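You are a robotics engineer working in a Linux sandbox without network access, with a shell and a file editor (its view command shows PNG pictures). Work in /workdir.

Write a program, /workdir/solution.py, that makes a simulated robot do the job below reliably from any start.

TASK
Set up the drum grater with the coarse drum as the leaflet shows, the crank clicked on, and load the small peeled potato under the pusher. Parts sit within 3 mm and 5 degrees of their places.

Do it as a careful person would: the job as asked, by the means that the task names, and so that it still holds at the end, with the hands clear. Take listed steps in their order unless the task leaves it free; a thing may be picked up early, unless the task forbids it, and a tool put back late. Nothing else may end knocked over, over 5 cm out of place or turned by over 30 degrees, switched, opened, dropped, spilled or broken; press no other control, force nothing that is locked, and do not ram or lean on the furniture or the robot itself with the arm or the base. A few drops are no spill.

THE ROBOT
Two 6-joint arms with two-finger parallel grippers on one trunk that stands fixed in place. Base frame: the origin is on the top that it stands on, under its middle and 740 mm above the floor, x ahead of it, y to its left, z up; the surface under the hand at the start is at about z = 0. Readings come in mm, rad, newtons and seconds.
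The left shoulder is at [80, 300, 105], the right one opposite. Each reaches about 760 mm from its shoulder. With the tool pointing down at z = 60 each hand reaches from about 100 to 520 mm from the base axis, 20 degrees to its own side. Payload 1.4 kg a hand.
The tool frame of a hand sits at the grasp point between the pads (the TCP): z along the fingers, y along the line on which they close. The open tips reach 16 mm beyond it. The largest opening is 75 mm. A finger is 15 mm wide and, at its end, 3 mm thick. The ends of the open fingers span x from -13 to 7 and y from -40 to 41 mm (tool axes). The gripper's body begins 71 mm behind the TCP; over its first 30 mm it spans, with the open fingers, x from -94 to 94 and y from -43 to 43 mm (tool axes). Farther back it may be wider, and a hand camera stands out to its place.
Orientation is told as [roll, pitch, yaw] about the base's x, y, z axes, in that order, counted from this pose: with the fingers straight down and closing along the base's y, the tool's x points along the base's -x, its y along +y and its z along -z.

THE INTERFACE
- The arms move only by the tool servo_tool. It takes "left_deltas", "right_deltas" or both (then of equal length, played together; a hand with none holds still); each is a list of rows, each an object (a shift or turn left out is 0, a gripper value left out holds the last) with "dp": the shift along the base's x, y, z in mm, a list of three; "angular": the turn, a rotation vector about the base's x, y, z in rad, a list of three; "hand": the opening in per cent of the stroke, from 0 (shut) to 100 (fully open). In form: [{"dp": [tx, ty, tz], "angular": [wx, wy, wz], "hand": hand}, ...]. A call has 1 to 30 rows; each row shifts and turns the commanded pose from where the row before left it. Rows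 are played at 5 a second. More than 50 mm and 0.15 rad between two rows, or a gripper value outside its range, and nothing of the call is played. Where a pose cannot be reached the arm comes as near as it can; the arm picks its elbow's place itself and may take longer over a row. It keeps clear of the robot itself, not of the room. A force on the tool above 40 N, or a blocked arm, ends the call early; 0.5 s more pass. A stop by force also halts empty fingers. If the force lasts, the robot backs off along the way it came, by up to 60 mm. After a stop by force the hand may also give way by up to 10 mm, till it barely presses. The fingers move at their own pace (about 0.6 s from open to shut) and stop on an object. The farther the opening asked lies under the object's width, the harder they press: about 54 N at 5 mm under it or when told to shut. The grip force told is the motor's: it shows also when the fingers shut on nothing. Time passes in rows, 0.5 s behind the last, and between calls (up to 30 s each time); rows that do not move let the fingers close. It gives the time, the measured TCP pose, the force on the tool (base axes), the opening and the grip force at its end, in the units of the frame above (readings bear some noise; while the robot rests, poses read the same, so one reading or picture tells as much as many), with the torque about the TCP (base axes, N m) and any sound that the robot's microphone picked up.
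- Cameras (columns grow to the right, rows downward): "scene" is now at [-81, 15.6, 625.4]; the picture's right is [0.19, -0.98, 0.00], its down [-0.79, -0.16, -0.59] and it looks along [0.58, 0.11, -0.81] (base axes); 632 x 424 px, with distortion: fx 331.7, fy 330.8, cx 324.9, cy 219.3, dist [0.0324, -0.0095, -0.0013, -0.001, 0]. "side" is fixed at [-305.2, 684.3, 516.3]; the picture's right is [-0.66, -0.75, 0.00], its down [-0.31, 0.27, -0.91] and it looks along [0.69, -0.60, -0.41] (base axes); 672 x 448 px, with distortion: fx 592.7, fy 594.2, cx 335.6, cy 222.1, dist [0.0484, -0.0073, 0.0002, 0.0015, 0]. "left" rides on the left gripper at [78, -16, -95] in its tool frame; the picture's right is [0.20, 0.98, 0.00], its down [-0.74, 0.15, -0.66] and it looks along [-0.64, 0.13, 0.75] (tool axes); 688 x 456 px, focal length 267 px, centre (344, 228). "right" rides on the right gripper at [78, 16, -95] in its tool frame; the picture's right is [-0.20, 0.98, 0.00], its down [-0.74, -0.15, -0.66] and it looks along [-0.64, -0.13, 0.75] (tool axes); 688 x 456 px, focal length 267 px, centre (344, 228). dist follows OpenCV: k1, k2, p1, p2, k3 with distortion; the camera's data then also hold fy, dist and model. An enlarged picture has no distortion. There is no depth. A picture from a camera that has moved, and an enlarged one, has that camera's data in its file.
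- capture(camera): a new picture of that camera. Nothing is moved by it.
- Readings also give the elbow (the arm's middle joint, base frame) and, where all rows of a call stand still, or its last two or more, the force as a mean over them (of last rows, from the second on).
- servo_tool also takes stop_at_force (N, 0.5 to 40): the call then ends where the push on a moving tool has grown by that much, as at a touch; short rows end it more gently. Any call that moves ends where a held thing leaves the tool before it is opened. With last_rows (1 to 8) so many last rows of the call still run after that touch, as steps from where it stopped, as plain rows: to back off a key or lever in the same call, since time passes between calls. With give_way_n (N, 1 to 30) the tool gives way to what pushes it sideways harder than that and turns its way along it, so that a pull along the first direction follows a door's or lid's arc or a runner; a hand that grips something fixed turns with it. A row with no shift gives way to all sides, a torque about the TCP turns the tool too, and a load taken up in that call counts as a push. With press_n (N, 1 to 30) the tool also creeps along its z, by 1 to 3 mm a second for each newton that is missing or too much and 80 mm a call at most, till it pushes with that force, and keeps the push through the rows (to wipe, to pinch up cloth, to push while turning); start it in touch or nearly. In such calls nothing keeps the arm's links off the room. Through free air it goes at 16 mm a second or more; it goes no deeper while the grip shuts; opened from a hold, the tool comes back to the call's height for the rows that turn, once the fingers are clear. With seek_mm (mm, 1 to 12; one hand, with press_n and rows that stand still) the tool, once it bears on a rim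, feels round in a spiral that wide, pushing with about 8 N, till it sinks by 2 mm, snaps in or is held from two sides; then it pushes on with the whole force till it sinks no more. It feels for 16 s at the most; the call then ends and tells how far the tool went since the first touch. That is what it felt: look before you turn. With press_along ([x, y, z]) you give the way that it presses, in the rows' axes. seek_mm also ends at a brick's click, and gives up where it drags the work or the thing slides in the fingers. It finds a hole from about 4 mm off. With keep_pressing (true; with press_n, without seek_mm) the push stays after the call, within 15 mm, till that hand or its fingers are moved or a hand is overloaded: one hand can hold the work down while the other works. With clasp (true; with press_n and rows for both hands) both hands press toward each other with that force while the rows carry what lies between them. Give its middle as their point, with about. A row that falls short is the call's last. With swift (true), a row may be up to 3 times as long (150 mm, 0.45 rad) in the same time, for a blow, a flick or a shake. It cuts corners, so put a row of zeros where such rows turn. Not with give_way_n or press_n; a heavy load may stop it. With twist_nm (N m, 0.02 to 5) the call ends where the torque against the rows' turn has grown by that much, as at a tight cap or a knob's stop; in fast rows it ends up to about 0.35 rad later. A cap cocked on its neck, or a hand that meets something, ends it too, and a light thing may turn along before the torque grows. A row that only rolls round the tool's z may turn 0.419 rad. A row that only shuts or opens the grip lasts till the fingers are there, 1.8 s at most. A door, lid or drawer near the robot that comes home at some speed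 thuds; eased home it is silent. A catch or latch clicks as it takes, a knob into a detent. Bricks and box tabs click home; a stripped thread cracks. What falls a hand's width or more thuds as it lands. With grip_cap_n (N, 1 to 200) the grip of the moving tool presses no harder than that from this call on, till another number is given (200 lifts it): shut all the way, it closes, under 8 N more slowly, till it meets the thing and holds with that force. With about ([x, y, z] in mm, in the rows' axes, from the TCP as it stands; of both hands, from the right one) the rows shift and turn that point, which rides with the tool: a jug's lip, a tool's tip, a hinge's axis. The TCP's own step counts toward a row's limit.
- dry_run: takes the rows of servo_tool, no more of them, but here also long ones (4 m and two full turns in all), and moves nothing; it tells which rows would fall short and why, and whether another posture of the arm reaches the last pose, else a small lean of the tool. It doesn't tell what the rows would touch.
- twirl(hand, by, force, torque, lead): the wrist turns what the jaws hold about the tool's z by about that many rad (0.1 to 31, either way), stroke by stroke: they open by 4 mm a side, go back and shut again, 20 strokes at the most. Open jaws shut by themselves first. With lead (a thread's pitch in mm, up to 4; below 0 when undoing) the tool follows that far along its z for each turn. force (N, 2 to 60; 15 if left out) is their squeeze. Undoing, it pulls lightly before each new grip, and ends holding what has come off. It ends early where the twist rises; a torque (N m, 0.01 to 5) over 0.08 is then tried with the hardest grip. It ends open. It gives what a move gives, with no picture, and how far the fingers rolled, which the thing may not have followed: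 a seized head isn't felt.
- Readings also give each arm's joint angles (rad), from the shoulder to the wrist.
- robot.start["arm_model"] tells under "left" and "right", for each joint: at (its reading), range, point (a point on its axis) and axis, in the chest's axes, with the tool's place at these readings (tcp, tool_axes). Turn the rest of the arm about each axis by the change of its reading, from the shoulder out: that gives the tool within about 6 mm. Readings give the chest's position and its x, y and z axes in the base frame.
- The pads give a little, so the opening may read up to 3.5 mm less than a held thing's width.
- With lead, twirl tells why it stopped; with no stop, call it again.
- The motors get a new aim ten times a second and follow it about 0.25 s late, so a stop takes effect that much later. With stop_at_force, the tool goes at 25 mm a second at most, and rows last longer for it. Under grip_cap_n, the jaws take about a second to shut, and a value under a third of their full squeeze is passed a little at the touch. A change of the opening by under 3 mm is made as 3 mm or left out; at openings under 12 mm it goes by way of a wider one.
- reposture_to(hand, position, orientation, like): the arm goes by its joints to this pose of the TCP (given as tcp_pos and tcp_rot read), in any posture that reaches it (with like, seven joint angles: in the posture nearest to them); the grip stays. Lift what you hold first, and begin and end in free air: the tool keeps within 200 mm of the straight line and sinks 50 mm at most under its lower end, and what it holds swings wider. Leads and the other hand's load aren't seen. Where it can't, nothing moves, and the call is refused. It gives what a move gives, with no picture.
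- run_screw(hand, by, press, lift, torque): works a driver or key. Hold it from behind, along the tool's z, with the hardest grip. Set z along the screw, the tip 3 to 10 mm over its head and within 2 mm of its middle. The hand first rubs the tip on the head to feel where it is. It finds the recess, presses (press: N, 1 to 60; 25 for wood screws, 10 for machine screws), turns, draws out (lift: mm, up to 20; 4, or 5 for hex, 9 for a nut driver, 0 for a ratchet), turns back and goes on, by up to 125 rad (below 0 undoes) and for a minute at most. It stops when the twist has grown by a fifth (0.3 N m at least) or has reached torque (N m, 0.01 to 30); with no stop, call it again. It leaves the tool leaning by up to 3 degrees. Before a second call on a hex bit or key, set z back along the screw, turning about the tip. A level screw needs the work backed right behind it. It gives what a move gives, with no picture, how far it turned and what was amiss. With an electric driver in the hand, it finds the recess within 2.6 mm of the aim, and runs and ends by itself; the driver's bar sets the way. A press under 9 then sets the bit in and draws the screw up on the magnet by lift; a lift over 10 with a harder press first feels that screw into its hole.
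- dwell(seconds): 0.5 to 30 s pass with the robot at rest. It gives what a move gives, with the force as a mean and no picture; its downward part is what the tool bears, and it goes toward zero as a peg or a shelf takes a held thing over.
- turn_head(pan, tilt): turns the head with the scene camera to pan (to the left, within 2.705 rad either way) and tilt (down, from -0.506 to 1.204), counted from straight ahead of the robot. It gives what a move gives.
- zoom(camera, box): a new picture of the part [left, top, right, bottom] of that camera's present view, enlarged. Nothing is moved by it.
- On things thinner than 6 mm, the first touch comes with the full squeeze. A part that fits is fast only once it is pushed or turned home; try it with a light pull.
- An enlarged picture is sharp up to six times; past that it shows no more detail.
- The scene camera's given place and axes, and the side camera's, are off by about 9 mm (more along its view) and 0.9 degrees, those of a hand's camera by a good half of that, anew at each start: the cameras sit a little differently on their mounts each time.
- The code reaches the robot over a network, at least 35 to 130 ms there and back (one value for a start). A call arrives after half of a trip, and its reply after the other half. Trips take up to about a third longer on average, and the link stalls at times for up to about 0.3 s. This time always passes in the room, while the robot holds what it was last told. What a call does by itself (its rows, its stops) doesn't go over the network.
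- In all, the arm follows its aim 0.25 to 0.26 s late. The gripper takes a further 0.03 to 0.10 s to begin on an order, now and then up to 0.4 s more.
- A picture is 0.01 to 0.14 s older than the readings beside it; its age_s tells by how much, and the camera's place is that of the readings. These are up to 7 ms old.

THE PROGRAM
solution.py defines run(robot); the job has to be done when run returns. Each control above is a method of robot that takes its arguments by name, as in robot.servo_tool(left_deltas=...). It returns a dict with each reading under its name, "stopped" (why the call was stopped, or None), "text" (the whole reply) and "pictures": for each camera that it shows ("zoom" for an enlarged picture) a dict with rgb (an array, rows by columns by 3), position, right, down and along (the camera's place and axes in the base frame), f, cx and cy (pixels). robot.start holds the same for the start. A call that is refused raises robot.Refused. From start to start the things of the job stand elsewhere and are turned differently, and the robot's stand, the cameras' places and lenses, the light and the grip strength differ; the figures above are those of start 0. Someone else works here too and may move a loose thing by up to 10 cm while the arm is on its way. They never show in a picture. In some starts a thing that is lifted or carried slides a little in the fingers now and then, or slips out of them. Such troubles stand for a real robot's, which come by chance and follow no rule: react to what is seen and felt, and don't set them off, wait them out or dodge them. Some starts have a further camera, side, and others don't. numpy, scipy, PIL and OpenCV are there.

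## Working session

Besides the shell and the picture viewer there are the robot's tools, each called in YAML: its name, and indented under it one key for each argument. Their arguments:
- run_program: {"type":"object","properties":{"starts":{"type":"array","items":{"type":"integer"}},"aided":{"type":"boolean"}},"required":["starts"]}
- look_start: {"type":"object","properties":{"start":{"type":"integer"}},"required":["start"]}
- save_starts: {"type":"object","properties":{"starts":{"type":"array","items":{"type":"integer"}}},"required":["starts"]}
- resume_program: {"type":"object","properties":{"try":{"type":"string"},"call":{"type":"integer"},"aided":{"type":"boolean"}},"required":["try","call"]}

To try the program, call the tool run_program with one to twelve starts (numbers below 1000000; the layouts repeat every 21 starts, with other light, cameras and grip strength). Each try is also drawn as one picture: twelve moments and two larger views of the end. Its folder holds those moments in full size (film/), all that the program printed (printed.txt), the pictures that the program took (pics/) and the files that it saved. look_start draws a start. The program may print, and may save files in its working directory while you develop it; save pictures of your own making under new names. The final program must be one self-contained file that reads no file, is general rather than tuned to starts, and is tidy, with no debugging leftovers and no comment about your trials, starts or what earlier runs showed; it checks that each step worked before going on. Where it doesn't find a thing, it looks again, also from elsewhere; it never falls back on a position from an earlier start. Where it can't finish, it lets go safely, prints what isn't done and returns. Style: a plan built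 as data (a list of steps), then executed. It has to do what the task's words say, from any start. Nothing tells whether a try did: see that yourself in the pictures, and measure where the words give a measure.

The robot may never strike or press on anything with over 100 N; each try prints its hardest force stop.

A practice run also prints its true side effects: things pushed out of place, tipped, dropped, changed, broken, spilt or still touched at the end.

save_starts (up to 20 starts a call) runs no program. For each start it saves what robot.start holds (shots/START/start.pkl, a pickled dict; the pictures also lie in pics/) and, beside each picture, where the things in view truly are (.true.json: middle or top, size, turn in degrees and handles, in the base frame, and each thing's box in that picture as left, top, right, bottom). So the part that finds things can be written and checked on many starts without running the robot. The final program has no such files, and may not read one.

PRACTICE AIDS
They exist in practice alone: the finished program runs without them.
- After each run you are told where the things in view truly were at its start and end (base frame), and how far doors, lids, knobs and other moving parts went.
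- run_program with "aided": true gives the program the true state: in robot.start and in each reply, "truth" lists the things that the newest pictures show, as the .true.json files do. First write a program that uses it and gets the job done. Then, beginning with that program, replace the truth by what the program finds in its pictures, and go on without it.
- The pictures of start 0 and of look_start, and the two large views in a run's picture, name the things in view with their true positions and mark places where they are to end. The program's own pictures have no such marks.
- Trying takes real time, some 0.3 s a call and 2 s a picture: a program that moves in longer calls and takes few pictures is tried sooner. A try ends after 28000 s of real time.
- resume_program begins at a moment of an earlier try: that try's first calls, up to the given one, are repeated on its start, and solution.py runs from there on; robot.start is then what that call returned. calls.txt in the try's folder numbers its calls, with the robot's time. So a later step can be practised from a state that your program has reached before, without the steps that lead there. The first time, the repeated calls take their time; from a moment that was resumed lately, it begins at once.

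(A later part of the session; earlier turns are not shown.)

```bash
cd /workdir; cat src/a_geom.py src/b_shape.py
```

```text
import collections
import functools
import itertools
import math
import re

import cv2
import numpy as np
from scipy.spatial.distance import cdist
from scipy.spatial.transform import Rotation

# ----------------------------------------------------------------------------
# Poses: 4 x 4 matrices, millimetres and radians
# ----------------------------------------------------------------------------

X, Y, Z = np.eye(3)
DEG = math.pi / 180


def unit(v):
    v = np.asarray(v, float)
    return v / np.maximum(np.linalg.norm(v, axis=-1, keepdims=True), 1e-12)


def rot(vector):
    return cv2.Rodrigues(np.asarray(vector, float))[0]


def rotvec(R):
    return Rotation.from_matrix(R).as_rotvec()


def pose(p=(0, 0, 0), R=np.eye(3)):
    T = np.eye(4)
    T[:3, :3], T[:3, 3] = R, p
    return T


def turn(vector, about=(0, 0, 0)):
    R = rot(vector)
    return pose(about - R @ np.asarray(about, float), R)


def frame(p, z, y):
    """The pose at p whose z axis is z and whose y axis lies nearest to y."""
    z = unit(z)
    x = unit(np.cross(y, z))
    return pose(p, np.column_stack([x, np.cross(z, x), z]))


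def inv(T):
    out = np.zeros_like(T)
    out[..., :3, :3] = np.swapaxes(T[..., :3, :3], -1, -2)
    out[..., :3, 3] = -np.einsum('...ji,...j->...i', T[..., :3, :3], T[..., :3, 3])
    out[..., 3, 3] = 1
    return out


def apply(T, points):
    return np.asarray(points, float) @ np.swapaxes(T[..., :3, :3], -1, -2) + (
        T[:3, 3] if T.ndim == 2 else T[..., None, :3, 3])


def shifted(T, d):
    return pose(d) @ T


def nudged(T, step):
    """T shifted by step[:3] and turned by step[3:] about its own origin."""
    return pose(T[:3, 3] + step[:3], rot(step[3:]) @ T[:3, :3])


def step_to(A, B):
    return np.concatenate([B[:3, 3] - A[:3, 3], rotvec(B[:3, :3] @ A[:3, :3].T)])


def gap(A, B):
    step = step_to(A, B)
    return np.linalg.norm(step[:3]), np.linalg.norm(step[3:])


def wrap(angle):
    return (angle + math.pi) % (2 * math.pi) - math.pi


def yaw_of(T):
    return math.atan2(T[1, 0], T[0, 0])


# ----------------------------------------------------------------------------
# Arm kinematics
# ----------------------------------------------------------------------------

SIDE = {'left': 1.0, 'right': -1.0}
OTHER = {'left': 'right', 'right': 'left'}
TOOL_DOWN = np.diag([-1.0, 1.0, -1.0])
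UPPER_ARM, FOREARM, FOREARM_BEND, WRIST = 264.0, 252.24, 0.24017, 74.04
TOOL_AHEAD, TOOL_ASIDE = 166.3, 44.0
Q_LOW = np.array([-2.5, -1.536, 0.035, -1.536, -1.536, -2.059])
Q_HIGH = np.array([2.5, 2.059, 3.054, 1.536, 1.536, 2.059])
NEAREST = 60.0    # any nearer to its column's axis, the wrist leaves the first joint ill defined


def column(side):
    return np.array([60.0, 300 * SIDE[side], 105.0])


def chain(side, q):
    """Points (shoulder, elbow, wrist, wrist end), joint axes and tool pose."""
    q = np.asarray(q, float)
    angle = [q[..., i, None] for i in range(6)]
    out = np.cos(angle[0]) * X + np.sin(angle[0]) * Y
    across = np.cos(angle[0]) * Y - np.sin(angle[0]) * X

    def leaning(a):
        return np.sin(a) * out + np.cos(a) * Z

    pitch = angle[1] + angle[2] + angle[3]
    shoulder = column(side) + 20 * out
    elbow = shoulder + UPPER_ARM * leaning(angle[1])
    wrist = elbow + FOREARM * leaning(angle[1] + angle[2] - FOREARM_BEND)
    end = wrist + WRIST * leaning(pitch)
    z = np.cos(angle[4]) * leaning(pitch) + np.sin(angle[4]) * across
    x0 = leaning(pitch + math.pi / 2)
    x = np.cos(angle[5]) * x0 + np.sin(angle[5]) * np.cross(z, x0)
    T = np.zeros(q.shape[:-1] + (4, 4))
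    T[..., :3, :] = np.stack([x, np.cross(z, x), z, end + TOOL_AHEAD * z + TOOL_ASIDE * x], -1)
    T[..., 3, 3] = 1
    return (shoulder, elbow, wrist, end), (Z + 0 * z, across, across, across, -x0, z), T


def forward(side, q):
    return chain(side, q)[2]


def jacobian(side, q):
    (shoulder, elbow, wrist, end), axes, T = chain(side, q)
    pivots = (column(side), shoulder, elbow, wrist, end, end)
    return np.array([np.concatenate([np.cross(a, T[:3, 3] - p), a]) for a, p in zip(axes, pivots)]).T


def inverse(side, T):
    """Joint angles for tool poses, and how far inside their ranges they lie."""
    x, z = T[..., :3, 0], T[..., :3, 2]
    end = T[..., :3, 3] - TOOL_AHEAD * z - TOOL_ASIDE * x - column(side)
    q1 = np.arctan2(end[..., 1], end[..., 0])
    c, s = np.cos(q1), np.sin(q1)
    pitch = np.arctan2(z[..., 0] * c + z[..., 1] * s, z[..., 2])
    q5 = np.arcsin(np.clip(z[..., 1] * c - z[..., 0] * s, -1, 1))
    r = np.hypot(end[..., 0], end[..., 1]) - 20 - WRIST * np.sin(pitch)
    h = end[..., 2] - WRIST * np.cos(pitch)
    cos_elbow = (r * r + h * h - UPPER_ARM ** 2 - FOREARM ** 2) / (2 * UPPER_ARM * FOREARM)
    bend = np.arccos(np.clip(cos_elbow, -1, 1))
    q2 = np.arctan2(r, h) - np.arctan2(FOREARM * np.sin(bend), UPPER_ARM + FOREARM * np.cos(bend))
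    q3 = bend + FOREARM_BEND
    x0 = np.stack([np.cos(pitch) * c, np.cos(pitch) * s, -np.sin(pitch)], -1)
    q6 = np.arctan2((x * np.cross(z, x0)).sum(-1), (x * x0).sum(-1))
    q = np.stack([q1, q2, q3, wrap(pitch - q2 - q3), q5, q6], -1)
    room = np.minimum(q - Q_LOW, Q_HIGH - q).min(-1)
    folding = (np.hypot(end[..., 0], end[..., 1]) - NEAREST) / 200
    return q, np.minimum.reduce([room, bend - 0.3, 1.4 - np.abs(q5), folding])


def read_pose(reply, side):
    R = Rotation.from_euler('xyz', reply[side + '_tcp_rot']).as_matrix() @ TOOL_DOWN
    return pose(reply[side + '_tcp_pos'], R)
# ----------------------------------------------------------------------------
# Shapes: unions of convex solids, with the lines that show in a picture
# ----------------------------------------------------------------------------

COLOURS = ('green', 'red', 'cream', 'steel', 'yellow', 'black', 'wood', 'potato')


class Solid:
    """A convex body lofted through rings of corners that run anticlockwise."""

    def __init__(self, colour, rings, lines=True, shown=slice(None)):
        rings = np.asarray(rings, float)
        after = np.roll(rings, -1, 1)
        axis = unit(np.cross(rings[0], after[0]).sum(0))
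        walls = unit(np.cross(after[1:] - rings[:-1], rings[1:] - after[:-1]))
        caps = np.broadcast_to(axis, rings[:1].shape)
        faces = np.concatenate([-caps, walls, caps])
        normals = np.concatenate([walls.reshape(-1, 3), [-axis, axis]])
        self.colour = COLOURS.index(colour)
        self.corners = rings.reshape(-1, 3)
        self.planes = normals, (self.corners @ normals.T).max(0)
        self.centre = (self.corners.min(0) + self.corners.max(0)) / 2
        self.half = self.corners.max(0) - self.centre
        self.radius = np.linalg.norm(self.corners - self.centre, axis=1).max()
        self.wires = np.concatenate([np.stack(ends, -2).reshape(-1, 2, 3)
                                     for ends in ((rings, after), (rings[:-1], rings[1:]))])
        around = np.stack([rings, after, faces[:-1], faces[1:]], -2)[shown].reshape(-1, 4, 3)
        along = np.stack([rings[:-1], rings[1:], np.roll(walls, 1, 1), walls], -2).reshape(-1, 4, 3)
        self.edges = np.concatenate([around, along])[:None if lines else 0]

    def mark(self, ring, normal):
        """Adds the outline of an opening in the face with this normal."""
        normal = np.broadcast_to(normal, ring.shape)
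        self.edges = np.concatenate([self.edges, np.stack([ring, np.roll(ring, -1, 0), normal, normal], 1)])
        return self

    def height_over(self, points):
        """How far points lie outside at the least; below zero inside."""
        return (points @ self.planes[0].T - self.planes[1]).max(-1)

    def blocks(self, eye, rays):
        """Which of the stretches from eye to eye + rays pass through the body."""
        normals, offsets = self.planes
        slope = rays @ normals.T
        with np.errstate(divide='ignore', invalid='ignore'):
            t = (offsets - 0.2 - normals @ eye) / slope
        enter = np.where(slope < 0, t, 0).max(1)
        return enter < np.where(slope >= 0, t, 1).min(1)


def circle(centre, radius, axis=Z, corners=40):
    a = np.arange(corners) * 2 * math.pi / corners
    u = np.roll(np.abs(axis), 1)
    return centre + radius * (np.outer(np.cos(a), u) + np.outer(np.sin(a), np.cross(axis, u)))


def oblong(centre, length, width, radius=0.0):
    """A level rectangle, with round corners if radius is given."""
    points = []
    for k, (i, j) in enumerate([(1, 1), (-1, 1), (-1, -1), (1, -1)]):
        for a in (k + np.linspace(0, 1, 6 if radius else 1)) * math.pi / 2:
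            points.append([i * (length / 2 - radius) + radius * math.cos(a),
                           j * (width / 2 - radius) + radius * math.sin(a), 0])
    return np.array(points) + centre


def lathe(colour, profile, axis=Z, origin=(0, 0, 0), corners=40, lines=True):
    """A round body from (place along the axis, radius) pairs."""
    return Solid(colour, [circle(origin + h * axis, r, axis, corners) for h, r in profile], lines)


def block(colour, x, y, z, radius=0.0, lines=True):
    """A box from its spans along x, y and z."""
    middle = np.array([sum(x) / 2, sum(y) / 2, 0])
    return Solid(colour, [oblong(middle + h * Z, x[1] - x[0], y[1] - y[0], radius) for h in z], lines)


class Shape:
    """A rigid thing made of solids."""

    def __init__(self, *solids):
        self.solids = solids
        self.corners = np.concatenate([s.corners for s in solids])
        self.centre = (self.corners.min(0) + self.corners.max(0)) / 2
        self.half = self.corners.max(0) - self.centre
        self.radius = np.linalg.norm(self.corners - self.centre, axis=1).max()
        self.edges = np.concatenate([s.edges for s in solids])
        self.colours = np.concatenate([np.full(len(s.edges), s.colour) for s in solids])
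        bend = (self.edges[:, 2] * self.edges[:, 3]).sum(1)
        self.crisp = (bend < math.cos(28 * DEG)) | (self.edges[:, 2] == self.edges[:, 3]).all(1)

    def lines(self, eye, count):
        """Evenly spread points on the lines that face the eye.

        Gives their edges, their places along these, and whether they are on an outline.
        """
        a, b, n1, n2 = self.edges.transpose(1, 0, 2)
        sight = unit(eye - a)
        f1, f2 = (n1 * sight).sum(1), (n2 * sight).sum(1)
        outline = (f1 > 0) != (f2 > 0)
        shown = np.flatnonzero(outline | self.crisp & (np.minimum(f1, f2) > 0.05))
        length = np.linalg.norm(np.cross(b[shown] - a[shown], sight[shown]), axis=1) + 1e-9
        ends = np.cumsum(length)
        at = (np.arange(count) + 0.5) / count * ends[-1]
        k = np.searchsorted(ends, at)
        return shown[k], 1 - (ends[k] - at) / length[k], outline[shown[k]]

    def on_edges(self, edge, t):
        return self.edges[edge, 0] + t[:, None] * (self.edges[edge, 1] - self.edges[edge, 0])

    def hides(self, eye, points):
        rays = points - eye
        length = np.linalg.norm(rays, axis=1)
        hidden = np.zeros(len(points), bool)
        for solid in self.solids:
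            to = solid.centre - eye
            ahead = rays @ to / length
            near = np.flatnonzero(~hidden & (to @ to - ahead ** 2 < solid.radius ** 2)
                                  & (ahead - solid.radius < length))
            if len(near) and (to @ to > (solid.radius + 12) ** 2 or solid.height_over(eye) > 12):
                hidden[near] = solid.blocks(eye, rays[near])
        return hidden

    def height_over(self, points, reach=40.0):
        """The clearance of points from the shape, told truly only up to reach."""
        out = np.full(len(points), reach)
        near = np.flatnonzero((np.abs(points - self.centre) < self.half + reach).all(1))
        for solid in self.solids if len(near) else ():
            close = near[(np.abs(points[near] - solid.centre) < solid.half + reach).all(1)]
            out[close] = np.minimum(out[close], solid.height_over(points[close]))
        return out

    @functools.lru_cache(maxsize=200)
    def skin(self, spacing):
        """Points spread over the shape's corners and edges."""
        a, b = np.concatenate([s.wires for s in self.solids]).transpose(1, 0, 2)
        points = np.concatenate([np.linspace(p, q, int(np.linalg.norm(q - p) / spacing * 2) + 2) for p, q in zip(a, b)])
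        chosen, distance = [], np.linalg.norm(points - self.centre, axis=1) + spacing
        while distance.max() > 0.6 * spacing:
            chosen.append(points[distance.argmax()])
            distance = np.minimum(distance, np.linalg.norm(points - chosen[-1], axis=1))
        return np.array(chosen)


class Bowl(Shape):
    """A round shape that is open at the top, so that a finger can reach in."""

    def __init__(self, colour, profile):
        super().__init__(lathe(colour, profile))
        corners = np.array([(0, 0), *profile], float)
        self.wall = np.concatenate([np.linspace(a, b, 16) for a, b in zip(corners, corners[1:])])

    def height_over(self, points, reach=40.0):
        out = np.full(len(points), reach)
        near = (np.abs(points - self.centre) < self.half + reach).all(1)
        flat = np.column_stack([points[near, 2], np.hypot(points[near, 0], points[near, 1])])
        out[near] = np.minimum(cdist(flat, self.wall).min(1) - 1, reach)
        return out


class Balls:
    """A rough shape made of spheres."""

    def __init__(self, centres, radii):
        self.centres, self.radii = centres, radii

    def hides(self, eye, points):
        rays, to = points - eye, self.centres - eye
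        t = np.clip(rays @ to.T / (rays ** 2).sum(1)[:, None], 0, 1)
        return (np.linalg.norm(t[..., None] * rays[:, None] - to, axis=-1) < self.radii).any(1)

    def height_over(self, points, reach=40.0):
        return np.minimum((cdist(points, self.centres) - self.radii).min(1), reach)


class Frame:
    """A pose that is counted from a parent frame, or from the robot's base."""

    def __init__(self, name, T=np.eye(4), shape=None, parent=None):
        self.name, self.local, self.shape, self.parent = name, T, shape, parent
        self.slack = np.zeros((6, 6))

    @property
    def T(self):
        return self.local if self.parent is None else self.parent.T @ self.local

    @property
    def centre(self):
        return apply(self.T, self.shape.centre)

    def lineage(self):
        return [self] + (self.parent.lineage() if self.parent else [])

    def attach(self, parent, T=None):
        """Hangs the frame on another parent, staying where it is or going to T."""
        T = self.T if T is None else T
        self.parent, self.local = parent, T if parent is None else inv(parent.T) @ T


def hidden_by(things, eye, points):
    hidden = np.zeros(len(points), bool)
    for thing in things:
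        back = inv(thing.T)
        open_ = np.flatnonzero(~hidden)
        hidden[open_] = thing.shape.hides(apply(back, eye), apply(back, points[open_]))
    return hidden
```

```bash
cd /workdir; cat src/c_parts.py src/d_view.py
```

```text
# ----------------------------------------------------------------------------
# The things of the job, and the robot's own body
# ----------------------------------------------------------------------------

def at(x=0.0, y=0.0, z=0.0):
    return np.array([x, y, z], float)


def drum_shape(colour):
    return Shape(lathe(colour, [(0, 29.5), (8.1, 29.5)], X).mark(circle(at(), 23.8, X), -X),
                 lathe('steel', [(8.1, 26.3), (74, 26.3)], X),
                 lathe(colour, [(74, 26.8), (80.2, 26.8), (83.7, 23.8)], X),
                 lathe(colour, [(83.7, 5.8), (104, 5.8), (107, 4)], X, corners=24))


def with_pin_holes(solid, x, y, z):
    for sign in (1, -1):
        solid.mark(circle(at(x, sign * y, z), 4.1, Y, 16), sign * Y)
    return solid


def hopper():
    solid = block('cream', (-29, 29), (-27, 27), (62, 156)).mark(oblong(at(z=156), 52, 48), Z)
    for sign in (1, -1):
        solid.mark(np.array([at(29 * sign, y, z) for y, z in ((24, 62), (24, 156), (-24, 156), (-24, 62))]), sign * X)
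    return solid


def plate_shape():
    plate = block('black', (-35.7, 34), (-99.4, 99.4), (0, 0.7), 8.8)
    for x, y in itertools.product((-20.8, 19.2), (-96.2, -49.8, 49.8, 96.2)):
        plate.mark(circle(at(x, y, 0.7), 3, Z, 12), Z)
    return Shape(plate, lathe('black', [(0, 42), (64, 42)], corners=12, lines=False))


def leaflet_shape():
    """A card that leans back on a stand, its foot on the y axis."""
    up, out = at(0.451, 0, 0.893), at(-0.893, 0, 0.451)

    def outline(low, high, right, left):
        return np.array([low * up + left * Y, low * up + right * Y, high * up + right * Y, high * up + left * Y])

    card = Solid('cream', [outline(2, 305, -210, 210) - out, outline(2, 305, -210, 210)])
    for panel in ((11, 275, -201, 201), (100, 188, -201, 0), (100, 188, 0, 201)):
        card.mark(outline(*panel), out)
    return Shape(card, Solid('cream', [oblong(at(100), 190, 416), oblong(at(154, 0, 266), 30, 416)], False))


SHAPES = {
    'base': Shape(
        block('green', (-95, 95), (-58, 58), (0, 13.8), 24.6),
        lathe('green', [(13.8, 41.1), (17.6, 41.1)], origin=at(-36)),
        block('green', (20.3, 69.7), (-23.7, 23.7), (13.8, 80), 4),
        with_pin_holes(Solid('green', [oblong(at(45, 0, z), 36 - c, 34 - c)
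                                       for z, c in ((80, 0), (99.8, 0), (104, 5.8))]), 45, 17, 92)),
    'housing': Shape(
        with_pin_holes(block('cream', (-25, 25), (-24, 24), (0, 33.1)), 0, 24, 12.1),
        lathe('cream', [(-42.2, 31.7), (40.1, 31.7)], X, at(z=62))
        .mark(circle(at(-42.2, 0, 62), 27.6, X), -X).mark(circle(at(40.1, 0, 62), 6.6, X, 16), X),
        hopper()),
    'pin': Shape(
        lathe('red', [(0, 9), (17.4, 9)], X, corners=24),
        lathe('steel', [(17.4, 3.55), (72.3, 3.55), (74, 2)], X, corners=24)),
    'drum': drum_shape('red'),
    'fine drum': drum_shape('yellow'),
    'crank': Shape(
        lathe('green', [(0, 11), (23.8, 11)], X, corners=24).mark(circle(at(), 7.85, X, 24), -X),
        block('green', (18.1, 23.4), (-7.2, 7.2), (-57.3, -5)),
        lathe('red', [(24, 7.4), (26.2, 9.8), (28.4, 10.9), (53, 10.9), (54.6, 10.4),
                      (55.6, 9.5), (56, 8.4)], X, at(z=-52), 24)),
    'pusher': Shape(
        block('green', (-24.6, 24.6), (-22.7, 22.7), (0, 47), 3),
        block('green', (-29, 29), (-27, 27), (47, 50.4), 5),
        lathe('green', [(50.4, 8.8), (60.6, 8.8)], corners=24),
        lathe('green', [(60.6, 8.8), (64.5, 14.8), (74, 14.8)], corners=24)),
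    'bowl': Bowl('steel', [(0, 36), (10, 41.9), (21, 46.2), (47, 49.8)]),
    'potato': Shape(lathe('potato', [(-21.6 * math.cos(a), 21.6 * math.sin(a)) for a in np.linspace(0.2, 2.94, 11)],
                          X, corners=20)),
    'board': Shape(block('wood', (-125, 125), (-115, 115), (0, 10), 10)),
    'leaflet': leaflet_shape(),
    'plate': plate_shape(),
}

# The wooden cradles on which parts are laid out, in the level frame under the part's near end.
CRADLES = {'pin': Shape(block('wood', (21, 61), (-15, 15), (10, 26))),
           'drum': Shape(block('wood', (24, 72), (-31, 31), (10, 27)))}

# What a thing rests on: its own directions that can point up, the usual ones first.
RESTS = {
    'board': [[Z]], 'leaflet': [[Z]], 'base': [[Z]],
    'housing': [[Z], [X, Y, -Y], [-X, -Z]],
    'drum': [[Z], [X]], 'fine drum': [[Z]],
    'pusher': [[Z], [X, Y, -Z]],
    'bowl': [[Z]],
    'crank': [[Y, -Y]],
    'pin': [[at(0.34, 0, 0.94), at(-0.1, 0, 1)], [X]],
    'potato': [[Z]],
}
KNOB = at(44, 0, -52)
ROUGHNESS = {'potato': 1.0, 'leaflet': 0.7}    # mm, where a shape is known less well than usual
ROUND = {'bowl': Z, 'drum': X, 'fine drum': X, 'pin': X, 'potato': X}

WEIGHTS = {'base': 0.0, 'bowl': 0.6, 'housing': 1.5, 'pin': 0.2, 'drum': 0.9, 'crank': 0.3, 'potato': 0.45, 'pusher': 0.6}


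# Where a part ends on another and the way it goes there; how far from home it is clear of the other,
# first touches it, and is let go; its point that touches first; the hardest push at the entry and after it (N);
# and its play across the way.
Seat = collections.namedtuple('Seat', 'on local way clear touch short lead nudge push play')
SEATS = {
    'bowl': Seat('base', pose(at(-36, 0, 13.8)), -Z, 8, 4, 1.5, at(), 2, 2, 2.5),
    'housing': Seat('base', pose(at(45, 0, 80)), -Z, 24, 24, 0, at(), 7, 12, 0.7),
    'pin': Seat('housing', pose(at(0, -41.4, 12.1), rot(math.pi / 2 * Z)), Y, 57, 57, 18, at(74), 3.5, 6, 0.5),
    'drum': Seat('housing', pose(at(-50.3, 0, 61.4)), X, 99, 76, 12, at(84), 3.5, 6, 0.6),
    'crank': Seat('housing', pose(at(41, 0, 61.6)), -X, 16, 16, 0, at(), 4, 30, 0.6),
    'potato': Seat('housing', pose(at(0, 0, 109)), -Z, 70, 64, 58, at(), 2, 2, 3),
    'pusher': Seat('housing', pose(at(0, 0, 129.5)), -Z, 27, 27, 5, at(), 3, 3, 1),
}


def spins(axis, step, span=360):
    return np.array([turn(a * DEG * axis) for a in range(0, span, step)])


# Turns that leave a part as it is.
TURNS = {'bowl': spins(Z, 15), 'pin': spins(X, 10), 'drum': spins(X, 10), 'pusher': spins(Z, 180),
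         'potato': np.array([A @ turn(a * DEG * X) @ B for A in spins(Z, 20, 180) for a in range(-60, 61, 20)
                             for B in spins(Y, 15)])}


def variants(name, T):
    return T @ TURNS.get(name, np.eye(4)[None])


def on_seat(thing):
    return thing.name in SEATS and thing.parent is not None and thing.parent.name == SEATS[thing.name].on


def miss(thing):
    """How far a part is from its seat along its way, and across it; the crank's hub tells the one, its knob the other."""
    seat = SEATS[thing.name]
    points = [at(), KNOB] if thing.name == 'crank' else [thing.shape.centre] * 2
    first, second = apply(seat.local, points) - apply(thing.local, points)
    return first @ seat.way, np.linalg.norm(np.cross(second, seat.way))


def in_line(thing):
    """The pose nearest to a part's own that lies squarely on the way to its seat."""
    seat = SEATS[thing.name]
    R = seat.local[:3, :3].T @ thing.local[:3, :3]
    axis = X if thing.name == 'crank' else ROUND.get(thing.name)
    if axis is None:
        home = min(variants(thing.name, seat.local), key=lambda T: gap(T, thing.local)[1])
    else:
        home = seat.local @ pose(R=rot(np.cross(R @ axis, axis)) @ R)
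        home[:3, :3] = Rotation.from_matrix(home[:3, :3]).as_matrix()
    return shifted(home, -miss(thing)[0] * seat.way)


def resting(shape, up, spot, yaw):
    """The pose of a shape that stands with this direction up and its middle over a spot."""
    R = rot(yaw * Z) @ frame((0, 0, 0), up, Y if abs(up[1]) < 0.5 else X)[:3, :3].T
    return pose(spot - R @ shape.centre * [1, 1, 0] - (shape.corners @ R[2]).min() * Z, R)


# Sections through a finger: z, back and front along x, inner and outer face beyond the gap.
FINGER = ((-61, -62, 7.3, 4, 25), (-50, -63, 7.3, 3.2, 22.5), (-29.5, -43.3, 7.2, 1.9, 14.2),
          (-13.5, -28.7, 7.1, 0.9, 7.5), (-3.5, -19.8, 7.1, 0.3, 5.6), (8.5, -8.6, 7, 0, 3.6),
          (13.7, -3.5, 6.9, 0, 2.6))


def span(a, b):
    return min(a, b), max(a, b)


def camera_mount(side):
    m = -SIDE[side]
    return frame((77.5, 16 * m, -95.5), (-0.643, -0.133 * m, 0.7543), (-0.7385, -0.1532 * m, -0.6566))


@functools.lru_cache(maxsize=400)
def finger_solids(opening):
    solids = []
    for sign in (1, -1):
        rings = []
        for z, back, front, inner, outer in FINGER:
            low, high = span(sign * (opening / 2 + inner), sign * (opening / 2 + outer))
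            rings.append([(front, high, z), (back, high, z), (back, low, z), (front, low, z)])
        solids += [Solid('black', rings[k:k + 2], k > 1, slice(1, 2 if k == 5 else 0)) for k in range(6)]
    return solids


@functools.lru_cache(maxsize=400)
def hand_shape(side, opening):
    m, half = -SIDE[side], opening / 2
    boxes = [((-50, 12), span(m * (-half - 24), m * (33 - half)), (-76, -60)),
             ((-90, -35), span(m * (half + 24), m * (half - 33)), (-76, -58)),
             ((-94, 6), (-45, 45), (-92, -71)),
             ((-94, -70), (-16, 16), (-122, -92)),
             ((79, 104), span(m * 2, m * 34), (-124, -96)),
             ((-15, 79), span(m * 2, m * 20), (-130, -112))]
    return Shape(*finger_solids(opening), *(block('black', *box, lines=False) for box in boxes),
                 lathe('black', [(-175, 31), (-92, 31)], origin=at(-TOOL_ASIDE), corners=8, lines=False))


@functools.lru_cache(maxsize=400)
def hand_skin(side, opening):
    """Points on the fingers, and on the rest of the hand."""
    solids = hand_shape(side, opening).solids
    return Shape(*solids[:12]).skin(13), Shape(*solids[12:]).skin(22)


@functools.lru_cache(maxsize=400)
def finger_skin(opening):
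    """Close points on the front halves of the fingers."""
    solids = finger_solids(opening)
    return Shape(*solids[2:6], *solids[8:]).skin(5)


LINK_RADII = np.array([52, 40, 38, 42, 56, 46, 36, 36, 38, 48, 46, 42, 40.0])


def link_centres(side, q):
    (shoulder, elbow, wrist, end), axes, _ = chain(side, q)
    ahead = unit(wrist - elbow)
    bracket = elbow + 60 * (math.cos(FOREARM_BEND) * np.cross(ahead, axes[1]) - math.sin(FOREARM_BEND) * ahead)
    upper = [shoulder + t * (elbow - shoulder) for t in (0, 0.27, 0.5, 0.73, 1)]
    fore = [bracket + t * (wrist - bracket) for t in (0.1, 0.35, 0.55, 0.77, 1)]
    return np.stack(upper + fore + [end, end + 50 * axes[4], end + 85 * axes[4]], -2)


TRUNK = Frame('trunk', shape=Balls(np.array([at(-80 * t, 0, 30 + 600 * t) for t in np.linspace(0, 1, 16)]),
                                   np.array([70, 65] + [45] * 12 + [65, 75.0])))
# ----------------------------------------------------------------------------
# Pictures, and fitting shapes to them
# ----------------------------------------------------------------------------

DIRECTIONS = 8


def ramp(value, low, high):
    return np.clip((value - low) / (high - low), 0, 1)


def camera_pose(picture):
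    return frame(picture['position'], picture['along'], picture['down'])


def sample(image, points):
    points = points.astype(np.float32).reshape(len(points), -1, 2)
    return cv2.remap(image, points, None, cv2.INTER_LINEAR)


def in_strips(function, *images):
    """Works on pictures a few rows at a time, to spare memory; the function gives a list of layers."""
    strips = zip(*(np.array_split(image, 8) for image in images))
    return [np.vstack(layer) for layer in zip(*(function(*strip) for strip in strips))]


class View:
    """A picture without distortion, tied to the frame of its camera."""

    def __init__(self, camera, picture, white=None):
        rgb = np.asarray(picture['rgb'])
        self.camera, self.f = camera, float(picture['f'])
        self.middle = np.array([picture['cx'], picture['cy']], float) - 0.5
        self.size = np.array(rgb.shape[1::-1])
        if 'dist' in picture:
            K = np.array([[self.f, 0, self.middle[0]], [0, self.f, self.middle[1]], [0, 0, 1]])
            lens = K * [[1, 1, 1], [1, picture['fy'] / self.f, 1], [1, 1, 1]]
            maps = cv2.initUndistortRectifyMap(lens, np.asarray(picture['dist'], float), None, K,
                                               tuple(self.size), cv2.CV_32FC1)
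            rgb = cv2.remap(rgb, *maps, cv2.INTER_CUBIC, borderMode=cv2.BORDER_REPLICATE)
        self.rgb = rgb
        smooth = cv2.GaussianBlur(rgb.astype(np.float32), (0, 0), 0.7)
        self.white = self.find_white(smooth) if white is None else white
        self.colours = in_strips(lambda strip: self.classify(strip / self.white), smooth)
        level = 110 * np.log(smooth + 60)
        self.slopes = [cv2.Scharr(level, cv2.CV_32F, *d, scale=1 / 32) for d in ((1, 0), (0, 1))]
        self.maps = {}

    @staticmethod
    def find_white(rgb):
        """The colour cast, from the pale surfaces in the picture."""
        flat = rgb[::4, ::4].reshape(-1, 3)
        top, low = flat.max(1), flat.min(1)
        pale = flat[(low > 0.7 * top) & (top > 90) & (top < 248)]
        cast = np.median(pale / pale.mean(1, keepdims=True), 0) if len(pale) > 200 else np.ones(3)
        return cast.astype(np.float32)

    @staticmethod
    def classify(rgb):
        """For each of COLOURS, how well each pixel matches it, from 0 to 1."""
        r, g, b = cv2.split(rgb + 6)
        top = np.maximum(np.maximum(r, g), b)
        tint = 1 - np.minimum(np.minimum(r, g), b) / top
        green = ramp(g / r, 1.06, 1.2) * ramp(g / b, 0.98, 1.08)
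        red = ramp(r / g, 1.45, 1.9) * ramp(b / g, 0.66, 0.8)
        cream = ramp(tint, 0.36, 0.24) * ramp(top, 45, 75) * (1 - green)
        yellow = ramp(b / g, 0.5, 0.38) * ramp(g / r, 0.66, 0.74)
        black = ramp(top, 125, 90) * ramp(tint, 0.36, 0.24) * (1 - green)
        wood = ramp(r / g, 1.15, 1.25) * ramp(b / g, 0.88, 0.78) * (1 - yellow)
        potato = ramp(b / g, 0.86, 0.76) * ramp(g / r, 0.82, 0.88) * ramp(g / r, 1.12, 1.04) * (1 - yellow)
        return [green, red, cream, 1 - np.maximum(green, red), yellow, black, wood, potato]

    def pixels(self, local):
        return self.middle + self.f * local[..., :2] / np.maximum(local[..., 2:], 1.0)

    def project(self, points):
        return self.pixels(apply(inv(self.camera.T), points))

    def inside(self, pixels, border=3):
        return ((pixels >= border) & (pixels < self.size - 1 - border)).all(-1)

    def rays(self, pixels):
        local = np.concatenate([(pixels - self.middle) / self.f, np.ones(pixels.shape[:-1] + (1,))], -1)
        return local @ self.camera.T[:3, :3].T

    def on_level(self, pixels, z):
        """Where the rays through these pixels come down to the height z."""
        eye, rays = self.camera.T[:3, 3], self.rays(np.asarray(pixels, float))
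        return eye + rays * (z - eye[2]) / np.minimum(rays[..., 2:], -1e-3)

    @staticmethod
    def sharpness(gx, gy, nx, ny):
        """The picture's slope across a line, less its slope along the line."""
        across = np.sqrt(((gx * nx + gy * ny) ** 2).sum(-1))
        return across, np.maximum(across - 1.5 * np.sqrt(((gy * nx - gx * ny) ** 2).sum(-1)), 0)

    def search_maps(self, shrink):
        """Maps of edges by direction, then of colours, at a smaller size."""
        if shrink not in self.maps:
            size = tuple(-(-self.size // shrink))
            maps = []
            for a in np.arange(DIRECTIONS) * math.pi / DIRECTIONS:
                edge, = in_strips(lambda *g: self.sharpness(*g, math.cos(a), math.sin(a))[1:], *self.slopes)
                edge = cv2.dilate(edge * edge / (edge * edge + 9), np.ones((shrink | 1,) * 2, np.uint8))
                edge = cv2.resize(edge, size, interpolation=cv2.INTER_AREA)
                maps.append(cv2.GaussianBlur(edge, (0, 0), 0.7) - 0.5 * cv2.GaussianBlur(edge, (0, 0), 4))
            self.maps[shrink] = maps + [cv2.resize(c, size, interpolation=cv2.INTER_AREA) if shrink > 1 else c
                                        for c in self.colours]
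        return self.maps[shrink]


class Trace:
    """The points on a thing's lines that a view should show."""

    def __init__(self, view, thing, others=(), count=400, border=3):
        shape, T = thing.shape, thing.T
        eye = view.camera.T[:3, 3]
        own_eye = apply(inv(T), eye)
        edge, t, outline = shape.lines(own_eye, count)
        own = shape.on_edges(edge, t)
        to_camera = inv(view.camera.T) @ T
        local = apply(to_camera, own)
        keep = np.flatnonzero((local[:, 2] > 15) & view.inside(view.pixels(local), border))
        keep = keep[~shape.hides(own_eye, own[keep])]
        self.unhidden = len(keep)
        keep = keep[~hidden_by([o for o in others if o is not thing], eye, apply(T, own[keep]))]
        self.view, self.thing, self.share = view, thing, len(keep) / count
        self.edge, self.t, self.outline, self.own = edge[keep], t[keep], outline[keep], own[keep]
        self.colour = shape.colours[self.edge]
        a, b, n1, n2 = shape.edges[self.edge].transpose(1, 0, 2)
        local = local[keep]
        self.pixels = view.pixels(local)
        along = unit(view.pixels(local + 0.1 * unit(b - a) @ to_camera[:3, :3].T) - self.pixels)
        outward = view.pixels(local + 0.1 * (n1 + n2) @ to_camera[:3, :3].T) - self.pixels
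        normal = along[:, ::-1] * [1, -1]
        self.normal = normal * np.where((normal * outward).sum(1) < 0, -1, 1)[:, None]
        self.scale = view.f / local[:, 2]

    def __len__(self):
        return len(self.edge)

    def now(self):
        return self.view.project(apply(self.thing.T, self.own))

    def colour_at(self, pixels):
        out = np.zeros(pixels.shape[:-1], np.float32)
        for c in np.unique(self.colour):
            mine = self.colour == c
            out[mine] = sample(self.view.colours[c], pixels[mine]).reshape(out[mine].shape)
        return out

    def find_edges(self, reach, most=4):
        """Looks along the normals for edges: their offsets, and how good they are."""
        steps = np.arange(-reach - 1, reach + 2)
        line = self.pixels[:, None] + steps[:, None] * self.normal[:, None]
        aside = self.normal[:, None, ::-1] * [1.5, -1.5]
        gx, gy = (sum(sample(s, line + k * aside) for k in (-1, 0, 1)) / 3 for s in self.view.slopes)
        slope, clean = self.view.sharpness(gx, gy, self.normal[:, :1, None], self.normal[:, 1:, None])
        inner = self.colour_at(line - 2.2 * self.normal[:, None])
        outer = self.colour_at(line + 2.2 * self.normal[:, None])
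        match = np.where(self.outline[:, None], inner, np.maximum(inner, outer))
        good = clean ** 2 / (clean ** 2 + 4) * (0.25 + 0.75 * match)
        before, here, after = slope[:, :-2], slope[:, 1:-1], slope[:, 2:]
        good = np.where((here > before) & (here >= after), good[:, 1:-1], 0)
        place = steps[1:-1] + 0.5 * (after - before) / np.maximum(2 * here - before - after, 1e-6)
        best = np.argsort(-good, 1)[:, :most]
        self.good = np.take_along_axis(good, best, 1)
        self.offsets = np.where(self.good > 0, np.take_along_axis(place, best, 1), 1e3)

    def weigh(self, moved, spread):
        """For points moved along their normals: how far off their edges lie, and how surely."""
        miss = self.offsets - moved[..., None]
        w = self.good * np.exp(-0.5 * (miss / spread) ** 2)
        total = w.sum(-1)
        return (w * miss).sum(-1) / (total + 1e-9), total / (total + 0.15)
```

```bash
cd /workdir; cat src/e_fit.py src/f_space.py src/k_plan.py
```

```text
def slack(mm, degrees):
    """How far a pose may be off: standard deviations along and about three axes."""
    return np.diag(np.concatenate([np.broadcast_to(mm, 3), np.broadcast_to(degrees, 3) * DEG]))


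def level_slack(mm, degrees):
    return slack((mm, mm, 0), (0, 0, degrees))


def match_template(maps, layers, pixels, weights, low, span):
    """Sums the maps under a set of points for every shift from low to low + span."""
    total = np.zeros(span[::-1], np.float32)
    height, width = maps[0].shape
    for layer, (x, y), weight in zip(layers, (np.rint(pixels).astype(int) + low).tolist(), weights):
        x0, y0, x1, y1 = max(x, 0), max(y, 0), min(x + span[0], width), min(y + span[1], height)
        if x0 < x1 and y0 < y1:
            total[y0 - y:y1 - y, x0 - x:x1 - x] += weight * maps[layer][y0:y1, x0:x1]
    return total


def template(trace, shrink):
    """Points to match for a trace: (index in the trace, layer, offset in pixels, weight)."""
    index = np.arange(len(trace))
    direction = np.arctan2(trace.normal[:, 1], trace.normal[:, 0]) / math.pi * DIRECTIONS
    tinted = index[trace.outline & (trace.colour != COLOURS.index('steel'))][::2]
    return (np.concatenate([index, tinted]),
            np.concatenate([np.rint(direction).astype(int) % DIRECTIONS, DIRECTIONS + trace.colour[tinted]]),
            np.concatenate([0 * trace.normal, -(1.5 + shrink) * trace.normal[tinted]]),
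            np.concatenate([np.full(len(index), 1 / len(index)), np.full(len(tinted), 0.4 / max(len(tinted), 1))]))


class Fit:
    """Moves frames, each within its slack, till the things' lines lie on the pictures' edges."""

    def __init__(self, slacks, scenery):
        self.scenery, self.free, count = scenery, {}, 0
        for f, S in slacks.items():
            S = S[:, np.abs(S).sum(0) > 0]
            self.free[f] = f.local, S, slice(count, count + S.shape[1])
            count += S.shape[1]
        self.u, self.information = np.zeros(count), np.eye(count)
        self.pairs, self.support = [], {}

    def set(self, u):
        self.u = u
        for f, (start, S, part) in self.free.items():
            f.local = nudged(start, S @ u[part])

    def motion(self, points, thing, observer):
        """How points on a thing move against an observer, by the unknowns."""
        out = np.zeros((len(points), 3, len(self.u)))
        for sign, lineage in ((1, thing.lineage()), (-1, observer.lineage())):
            for f in lineage:
                if f in self.free:
                    _, S, part = self.free[f]
                    R = f.parent.T[:3, :3] if f.parent else np.eye(3)
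                    swing = np.cross((R @ S[3:]).T, (points - f.T[:3, 3])[:, None])
                    out[:, :, part] += sign * (R @ S[:3] + swing.transpose(0, 2, 1))
        return out

    def flow(self, trace):
        """How a trace's pixels move by the unknowns."""
        camera = trace.view.camera
        points = apply(trace.thing.T, trace.own)
        local = apply(inv(camera.T), points)
        moves = camera.T[:3, :3].T @ self.motion(points, trace.thing, camera)
        return trace.scale[:, None, None] * (moves[:, :2] - (local[:, :2] / local[:, 2:])[..., None] * moves[:, 2:])

    def doubt(self, thing, observer, own_points):
        """The standard deviation, in mm, of the worst known of these points of a thing."""
        moves = self.motion(apply(thing.T, own_points), thing, observer)
        return math.sqrt(np.linalg.eigvalsh(moves @ np.linalg.inv(self.information) @ moves.transpose(0, 2, 1)).max())

    def scan(self, trace, most=3):
        """The best few coarse matches of a trace within what is still unknown."""
        root = np.linalg.cholesky(np.linalg.inv(self.information))
        flow = self.flow(trace) @ root
        drift = flow.mean(0)
        spread = drift @ drift.T + np.eye(2)
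        to_shift = drift.T @ np.linalg.inv(spread)
        bend = ((flow - drift) @ (np.eye(len(self.u)) - to_shift @ drift)).reshape(-1, len(self.u))
        _, size, modes = np.linalg.svd(bend, full_matrices=False)
        size, modes = size[:4] / math.sqrt(len(trace)), modes[:4]
        window = np.minimum(3 * np.sqrt(np.diag(spread)), 260)
        if window.max() < 5 and size[0] < 1.5:
            return [self.u]
        shrink = int(np.clip(max(window.max() / 28, size[0] / 2.5), 1, max(1, np.ptp(trace.pixels, axis=0).max() / 36)))
        step = 1.3 * shrink / np.maximum(size, 1e-3)
        while np.prod(2 * np.floor(2.6 / step) + 1) > 140:
            step *= 1.15
        reach = np.ceil(window / shrink).astype(int)
        shifts = shrink * np.stack(np.meshgrid(*(np.arange(-r, r + 1) for r in reach)), -1)
        far = np.einsum('...i,ij,...j', shifts, np.linalg.inv(spread), shifts)
        index, layers, offsets, weights = template(trace, shrink)
        found = []
        for amounts in itertools.product(*(np.arange(-(2.6 // s), 2.6 // s + 1) * s for s in step)):
            if np.linalg.norm(amounts) < 3:
                v = modes.T @ amounts
                pixels = ((trace.pixels + flow @ v)[index] + offsets + 0.5) / shrink - 0.5
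                score = match_template(trace.view.search_maps(shrink), layers, pixels, weights, -reach, 2 * reach + 1)
                score = score - 0.008 * (far + v @ v)
                for _ in range(2):
                    at = np.unravel_index(score.argmax(), score.shape)
                    found.append((score[at], v + to_shift @ shifts[at]))
                    score = np.where(np.abs(shifts - shifts[at]).max(-1) < 3 * shrink, -1, score)
        chosen = []
        for _, v in sorted(found, key=lambda item: -item[0]):
            if all(np.sqrt(((flow @ (v - w)) ** 2).sum(1).mean()) > 2.5 * shrink for w in chosen):
                chosen.append(v)
                if len(chosen) == most:
                    break
        return [self.u + root @ v for v in chosen]

    def polish(self, pairs, mean, information, spreads, count=300):
        """Settles on the nearest edges; gives the information after it and each pair's support.

        Each match has two more unknowns of its own: the thing may show a little swollen or scaled.
        """
        known, size = len(self.u), len(self.u) + 2 * len(pairs)
        prior, support = np.eye(size), dict.fromkeys(pairs, 0.0)
        prior[:known, :known] = information
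        for spread in spreads:
            terms = []
            for k, (view, thing) in enumerate(pairs):
                trace = Trace(view, thing, self.scenery, count)
                if len(trace) >= 8:
                    trace.find_edges(int(2.5 * spread + 2))
                    rough = ROUGHNESS.get(thing.name, 0.1) * trace.scale
                    rows = np.zeros((len(trace), size))
                    rows[:, :known] = np.einsum('ni,nij->nj', trace.normal, self.flow(trace))
                    rows[:, known + 2 * k] = trace.outline * np.hypot(0.3, rough)
                    rows[:, known + 2 * k + 1] = 0.003 * (trace.normal * (trace.pixels - trace.pixels.mean(0))).sum(1)
                    terms.append((trace, rows, rough, min(1, 40 / len(trace)) / (0.3 ** 2 + rough ** 2)))
            step, away = np.zeros(size), np.append(mean - self.u, np.zeros(size - known))
            for width in spread * np.array([1, 1, 1, 0.8, 0.8, 0.65, 0.65]):
                total, pull = prior.copy(), prior @ (away - step)
                for trace, rows, rough, worth in terms:
                    miss, sure = trace.weigh(rows @ step, np.maximum(width, rough)[:, None])
                    weighted = rows.T * (sure * worth / max(1, width))
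                    total += weighted @ rows
                    pull += weighted @ miss
                step = step + np.linalg.solve(total, pull)
            self.set(self.u + step[:known])
            for trace, rows, rough, _ in terms:
                miss = (trace.offsets - (rows @ step)[:, None]) / np.maximum(0.9, 0.2 * trace.scale + rough)[:, None]
                support[trace.view, trace.thing] = float((trace.good * np.exp(-0.5 * miss ** 2)).max(1).mean())
        return np.linalg.inv(np.linalg.inv(total)[:known, :known]), support

    def lock(self, view, thing, needed=0.3):
        """Finds a thing in a view, and keeps the match if enough of its lines are there."""
        trace = Trace(view, thing, self.scenery, 110)
        if len(trace) < 14:
            return False
        mean, results = self.u, []
        for start in self.scan(trace):
            self.set(start)
            information, support = self.polish([(view, thing)], mean, self.information, (4, 2, 1.2), 200)
            off = self.u - mean
            results.append((support[view, thing] - 0.004 * off @ self.information @ off, self.u, information))
        score, u, information = max(results, key=lambda result: result[0])
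        self.support[view, thing] = score
        self.set(u if score >= needed else mean)
        if score >= needed:
            self.information = information
            self.pairs.append((view, thing))
        return score >= needed

    def finish(self):
        """Settles all matches together."""
        count = len(self.u)
        self.information, support = self.polish(self.pairs, np.zeros(count), np.eye(count), (1.6, 1.0), 500)
        self.support.update(support)


def match(slacks, scenery, views, things, around):
    """Fits frames to views of things, and of those around them; in another order if the first leaves doubt.

    slacks holds one or more choices of slack for each frame; a later one is tried where an earlier one fails.
    Gives the best fit, and the pairs of a view and a thing that it should have matched.
    """
    shares = {}
    for view, thing in itertools.product(views, [*things, *around]):
        trace = Trace(view, thing, scenery, 110)
        if len(trace) >= 14 and (len(trace) > 0.3 * trace.unhidden or trace.share > 0.2):
            shares[view, thing] = math.sqrt(trace.share) * (1 if thing in things else 0.3)
    wanted, results = [pair for pair in shares if pair[1] in things], []
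    ranked = sorted(views, key=lambda view: -sum(shares.get((view, thing), 0) for thing in things))
    for level, choice in enumerate(slacks):
        for first in ranked:
            order = sorted(ranked, key=lambda view: view is not first)
            fit = Fit(choice, scenery)
            for pair in itertools.product(order, sorted([*things, *around], key=lambda t: -t.shape.radius)):
                if pair in shares:
                    fit.lock(*pair, 0.33)
            fit.finish()
            worth = sum(fit.support[pair] * shares[pair] for pair in fit.pairs) - 0.003 * fit.u @ fit.u - 0.05 * level
            least = min([fit.support.get(pair, 0) for pair in wanted], default=1) * (fit.u @ fit.u < 45)
            results.append((worth, least, fit.u, fit))
            fit.set(0 * fit.u)
            if least > 0.58:
                break
        _, least, u, fit = max(results, key=lambda result: result[0])
        if least > 0.45:
            break
    fit.set(u)
    return fit, wanted
# ----------------------------------------------------------------------------
# Keeping clear of things, and finding ways between them
# ----------------------------------------------------------------------------

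JOINT_REACH = np.array([450, 480, 400, 260, 200, 130.0])
FAR = 45.0
BERTH = 18.0    # the robot refuses to bring its links nearer to each other than about this
ROOM_MIDDLE, ROOM_HALF = np.array([200, 0]), np.array([520, 700])    # the arms stay over the table


def clearance(points, obstacles, shy, radii=0.0):
    """The least clearance of each set of points from the table and the obstacles; the robot's body counts shy larger."""
    flat = points.reshape(-1, 3)
    reach = FAR + np.max(radii)
    height = np.minimum(np.minimum(flat[:, 2], reach), (ROOM_HALF - np.abs(flat[:, :2] - ROOM_MIDDLE)).min(1))
    for thing in obstacles:
        extra = shy * isinstance(thing.shape, Balls)
        height = np.minimum(height, thing.shape.height_over(apply(inv(thing.T), flat), reach + extra) - extra)
    return (height.reshape(points.shape[:-1]) - radii).min(-1)


def own_clearance(points, links):
    """The least clearance of each set of a hand's points from the arm's own shoulder and upper arm."""
    return (np.linalg.norm(points[:, :, None] - links[:, None, :5], axis=-1) - LINK_RADII[:5]).min((1, 2))


class Space:
    """The postures of one arm, with its present opening and load, among obstacles."""

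    random = np.random.default_rng(1)

    def __init__(self, arm, obstacles):
        self.side, self.obstacles, self.shy = arm.side, obstacles, arm.shy
        load = [apply(arm.held.local, arm.held.shape.skin(14))] if arm.held else []
        self.points = np.concatenate([*hand_skin(arm.side, round(arm.opening)), *load])

    def clearance(self, q):
        points, links = apply(forward(self.side, q), self.points), link_centres(self.side, q)
        others = [o for o in self.obstacles if o.name != self.side + ' plate']
        return np.minimum.reduce([clearance(points, self.obstacles, self.shy),
                                  np.linalg.norm((links[:, 10] - column(self.side))[:, :2], axis=1) - NEAREST,
                                  own_clearance(points[:, ::2], links) - self.shy - 5,
                                  clearance(links[:, 1:], others, self.shy + BERTH, LINK_RADII[1:]) + 5])

    def route(self, start, goal, margins=(38, 26, 16)):
        """Postures to pass through from start to goal, or None."""
        ends = np.array([start, goal])
        room = self.clearance(ends) - 2

        def length(a, b):
            return np.linalg.norm((b - a) * JOINT_REACH, axis=-1)

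        def is_free(a, b):
            q = np.linspace(a, b, int(length(a, b) / 16) + 2)
            needed = np.minimum(margin, (room + 0.2 * length(ends, q[:, None])).min(1))
            return all((self.clearance(q[k::4]) >= needed[k::4]).all() for k in range(min(4, len(q))))

        def grow(tree, target, most):
            k = int(np.argmin(length(np.array([q for q, _ in tree]), target)))
            for share in (1, 0.5, 0.2):
                t = min(1, share * most / (length(tree[k][0], target) + 1e-9))
                q = tree[k][0] + t * (target - tree[k][0])
                if is_free(tree[k][0], q):
                    tree.append((q, k))
                    return q
            return None

        def branch(tree):
            k, out = len(tree) - 1, []
            while k is not None:
                out.append(tree[k][0])
                k = tree[k][1]
            return out

        for margin in margins:
            if is_free(start, goal):
                return [goal]
            trees = [(start, None)], [(goal, None)]
            for n in range(160):
                target = start + self.random.uniform(-0.2, 1.2, 6) * (goal - start)
                target += self.random.normal((0, -0.25, -0.15, -0.1, 0, 0), (0.25, 0.35, 0.35, 0.4, 0.35, 0.4))
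                target = np.clip(target, Q_LOW + (0.1, 0.6, 0.7, 0.1, 0.3, 0.1), Q_HIGH - (0.1, 0.3, 0.3, 0.1, 0.3, 0.1))
                new = grow(trees[n % 2], target, 260)
                met = None if new is None else grow(trees[1 - n % 2], new, 3000)
                if met is not None and np.allclose(met, new):
                    path = branch(trees[0])[::-1] + branch(trees[1])[1:]
                    return self.shorten(path, is_free)[1:]
        return None

    def shorten(self, path, is_free):
        for attempt in range(14):
            k = 0
            while k + 2 < len(path) and attempt % 6 == 0:
                if is_free(path[k], path[k + 2]):
                    del path[k + 1]
                else:
                    k += 1
            if len(path) > 2:
                k = self.random.integers(1, len(path) - 1)
                q = path[k] + self.random.uniform(0, 0.7, 6) * ((path[k - 1] + path[k + 1]) / 2 - path[k])
                if is_free(path[k - 1], q) and is_free(q, path[k + 1]):
                    path[k] = q
        return path
# ----------------------------------------------------------------------------
# The plan
# ----------------------------------------------------------------------------

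# What a step is to do, how, with which part, how that is told, how often it is tried,
# and whether the later steps can go on without it.
Step = collections.namedtuple('Step', 'aim skill part is_done tries can_wait')
PLAN = [
    Step('turn the base to face the hands', Job.set_base, 'base', Job.base_stands, 4, True),
    Step('set the bowl on the base', Job.fit, 'bowl', Job.is_on, 6, False),
    Step('centre the bowl in its ring', Job.fit, 'bowl', Job.is_in_line, 2, True),
    Step('set the housing on the post', Job.fit, 'housing', Job.is_on, 6, False),
    Step('press the housing down', Job.push_home, 'housing', Job.is_home, 2, True),
    Step('start the pin in its hole', Job.fit, 'pin', Job.is_on, 6, False),
    Step('push the pin home', Job.push_home, 'pin', Job.is_home, 4, True),
    Step('slide the coarse drum in', Job.fit, 'drum', Job.is_on, 6, False),
    Step('push the drum home', Job.push_home, 'drum', Job.is_home, 4, True),
    Step('push the crank on the shaft', Job.slide_on_crank, 'crank', Job.is_on, 6, False),
    Step('click the crank home', Job.click_crank, 'crank', Job.has_clicked, 3, True),
    Step('hang the crank straight down', Job.hang_crank, 'crank', Job.is_in_line, 3, True),
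    Step('load the potato', Job.fit, 'potato', Job.is_on, 6, False),
    Step('set the pusher in the hopper', Job.fit, 'pusher', Job.is_on, 6, False),
    Step('ease the pusher down on the potato', Job.push_home, 'pusher', Job.is_home, 1, True),
]


def run(robot):
    job, tries = Job(robot), collections.Counter()
    succeeds(job.unfold)
    while any(succeeds(job.take_stock) for _ in range(4)):
        open_steps = [step for step in PLAN if not step.is_done(job, step.part)]
        step = next((s for s in open_steps if tries[s] < s.tries or not s.can_wait), None)
        if step is None or tries[step] == step.tries:
            break
        tries[step] += 1
        if succeeds(job.free_hands, step.part) and succeeds(step.skill, job, step.part):
            for arm in job.arms.values():
                arm.shy = 0.0
    succeeds(job.free_hands)
    for step in PLAN:
        if not step.is_done(job, step.part):
            print('Not done: %s.' % step.aim)
```

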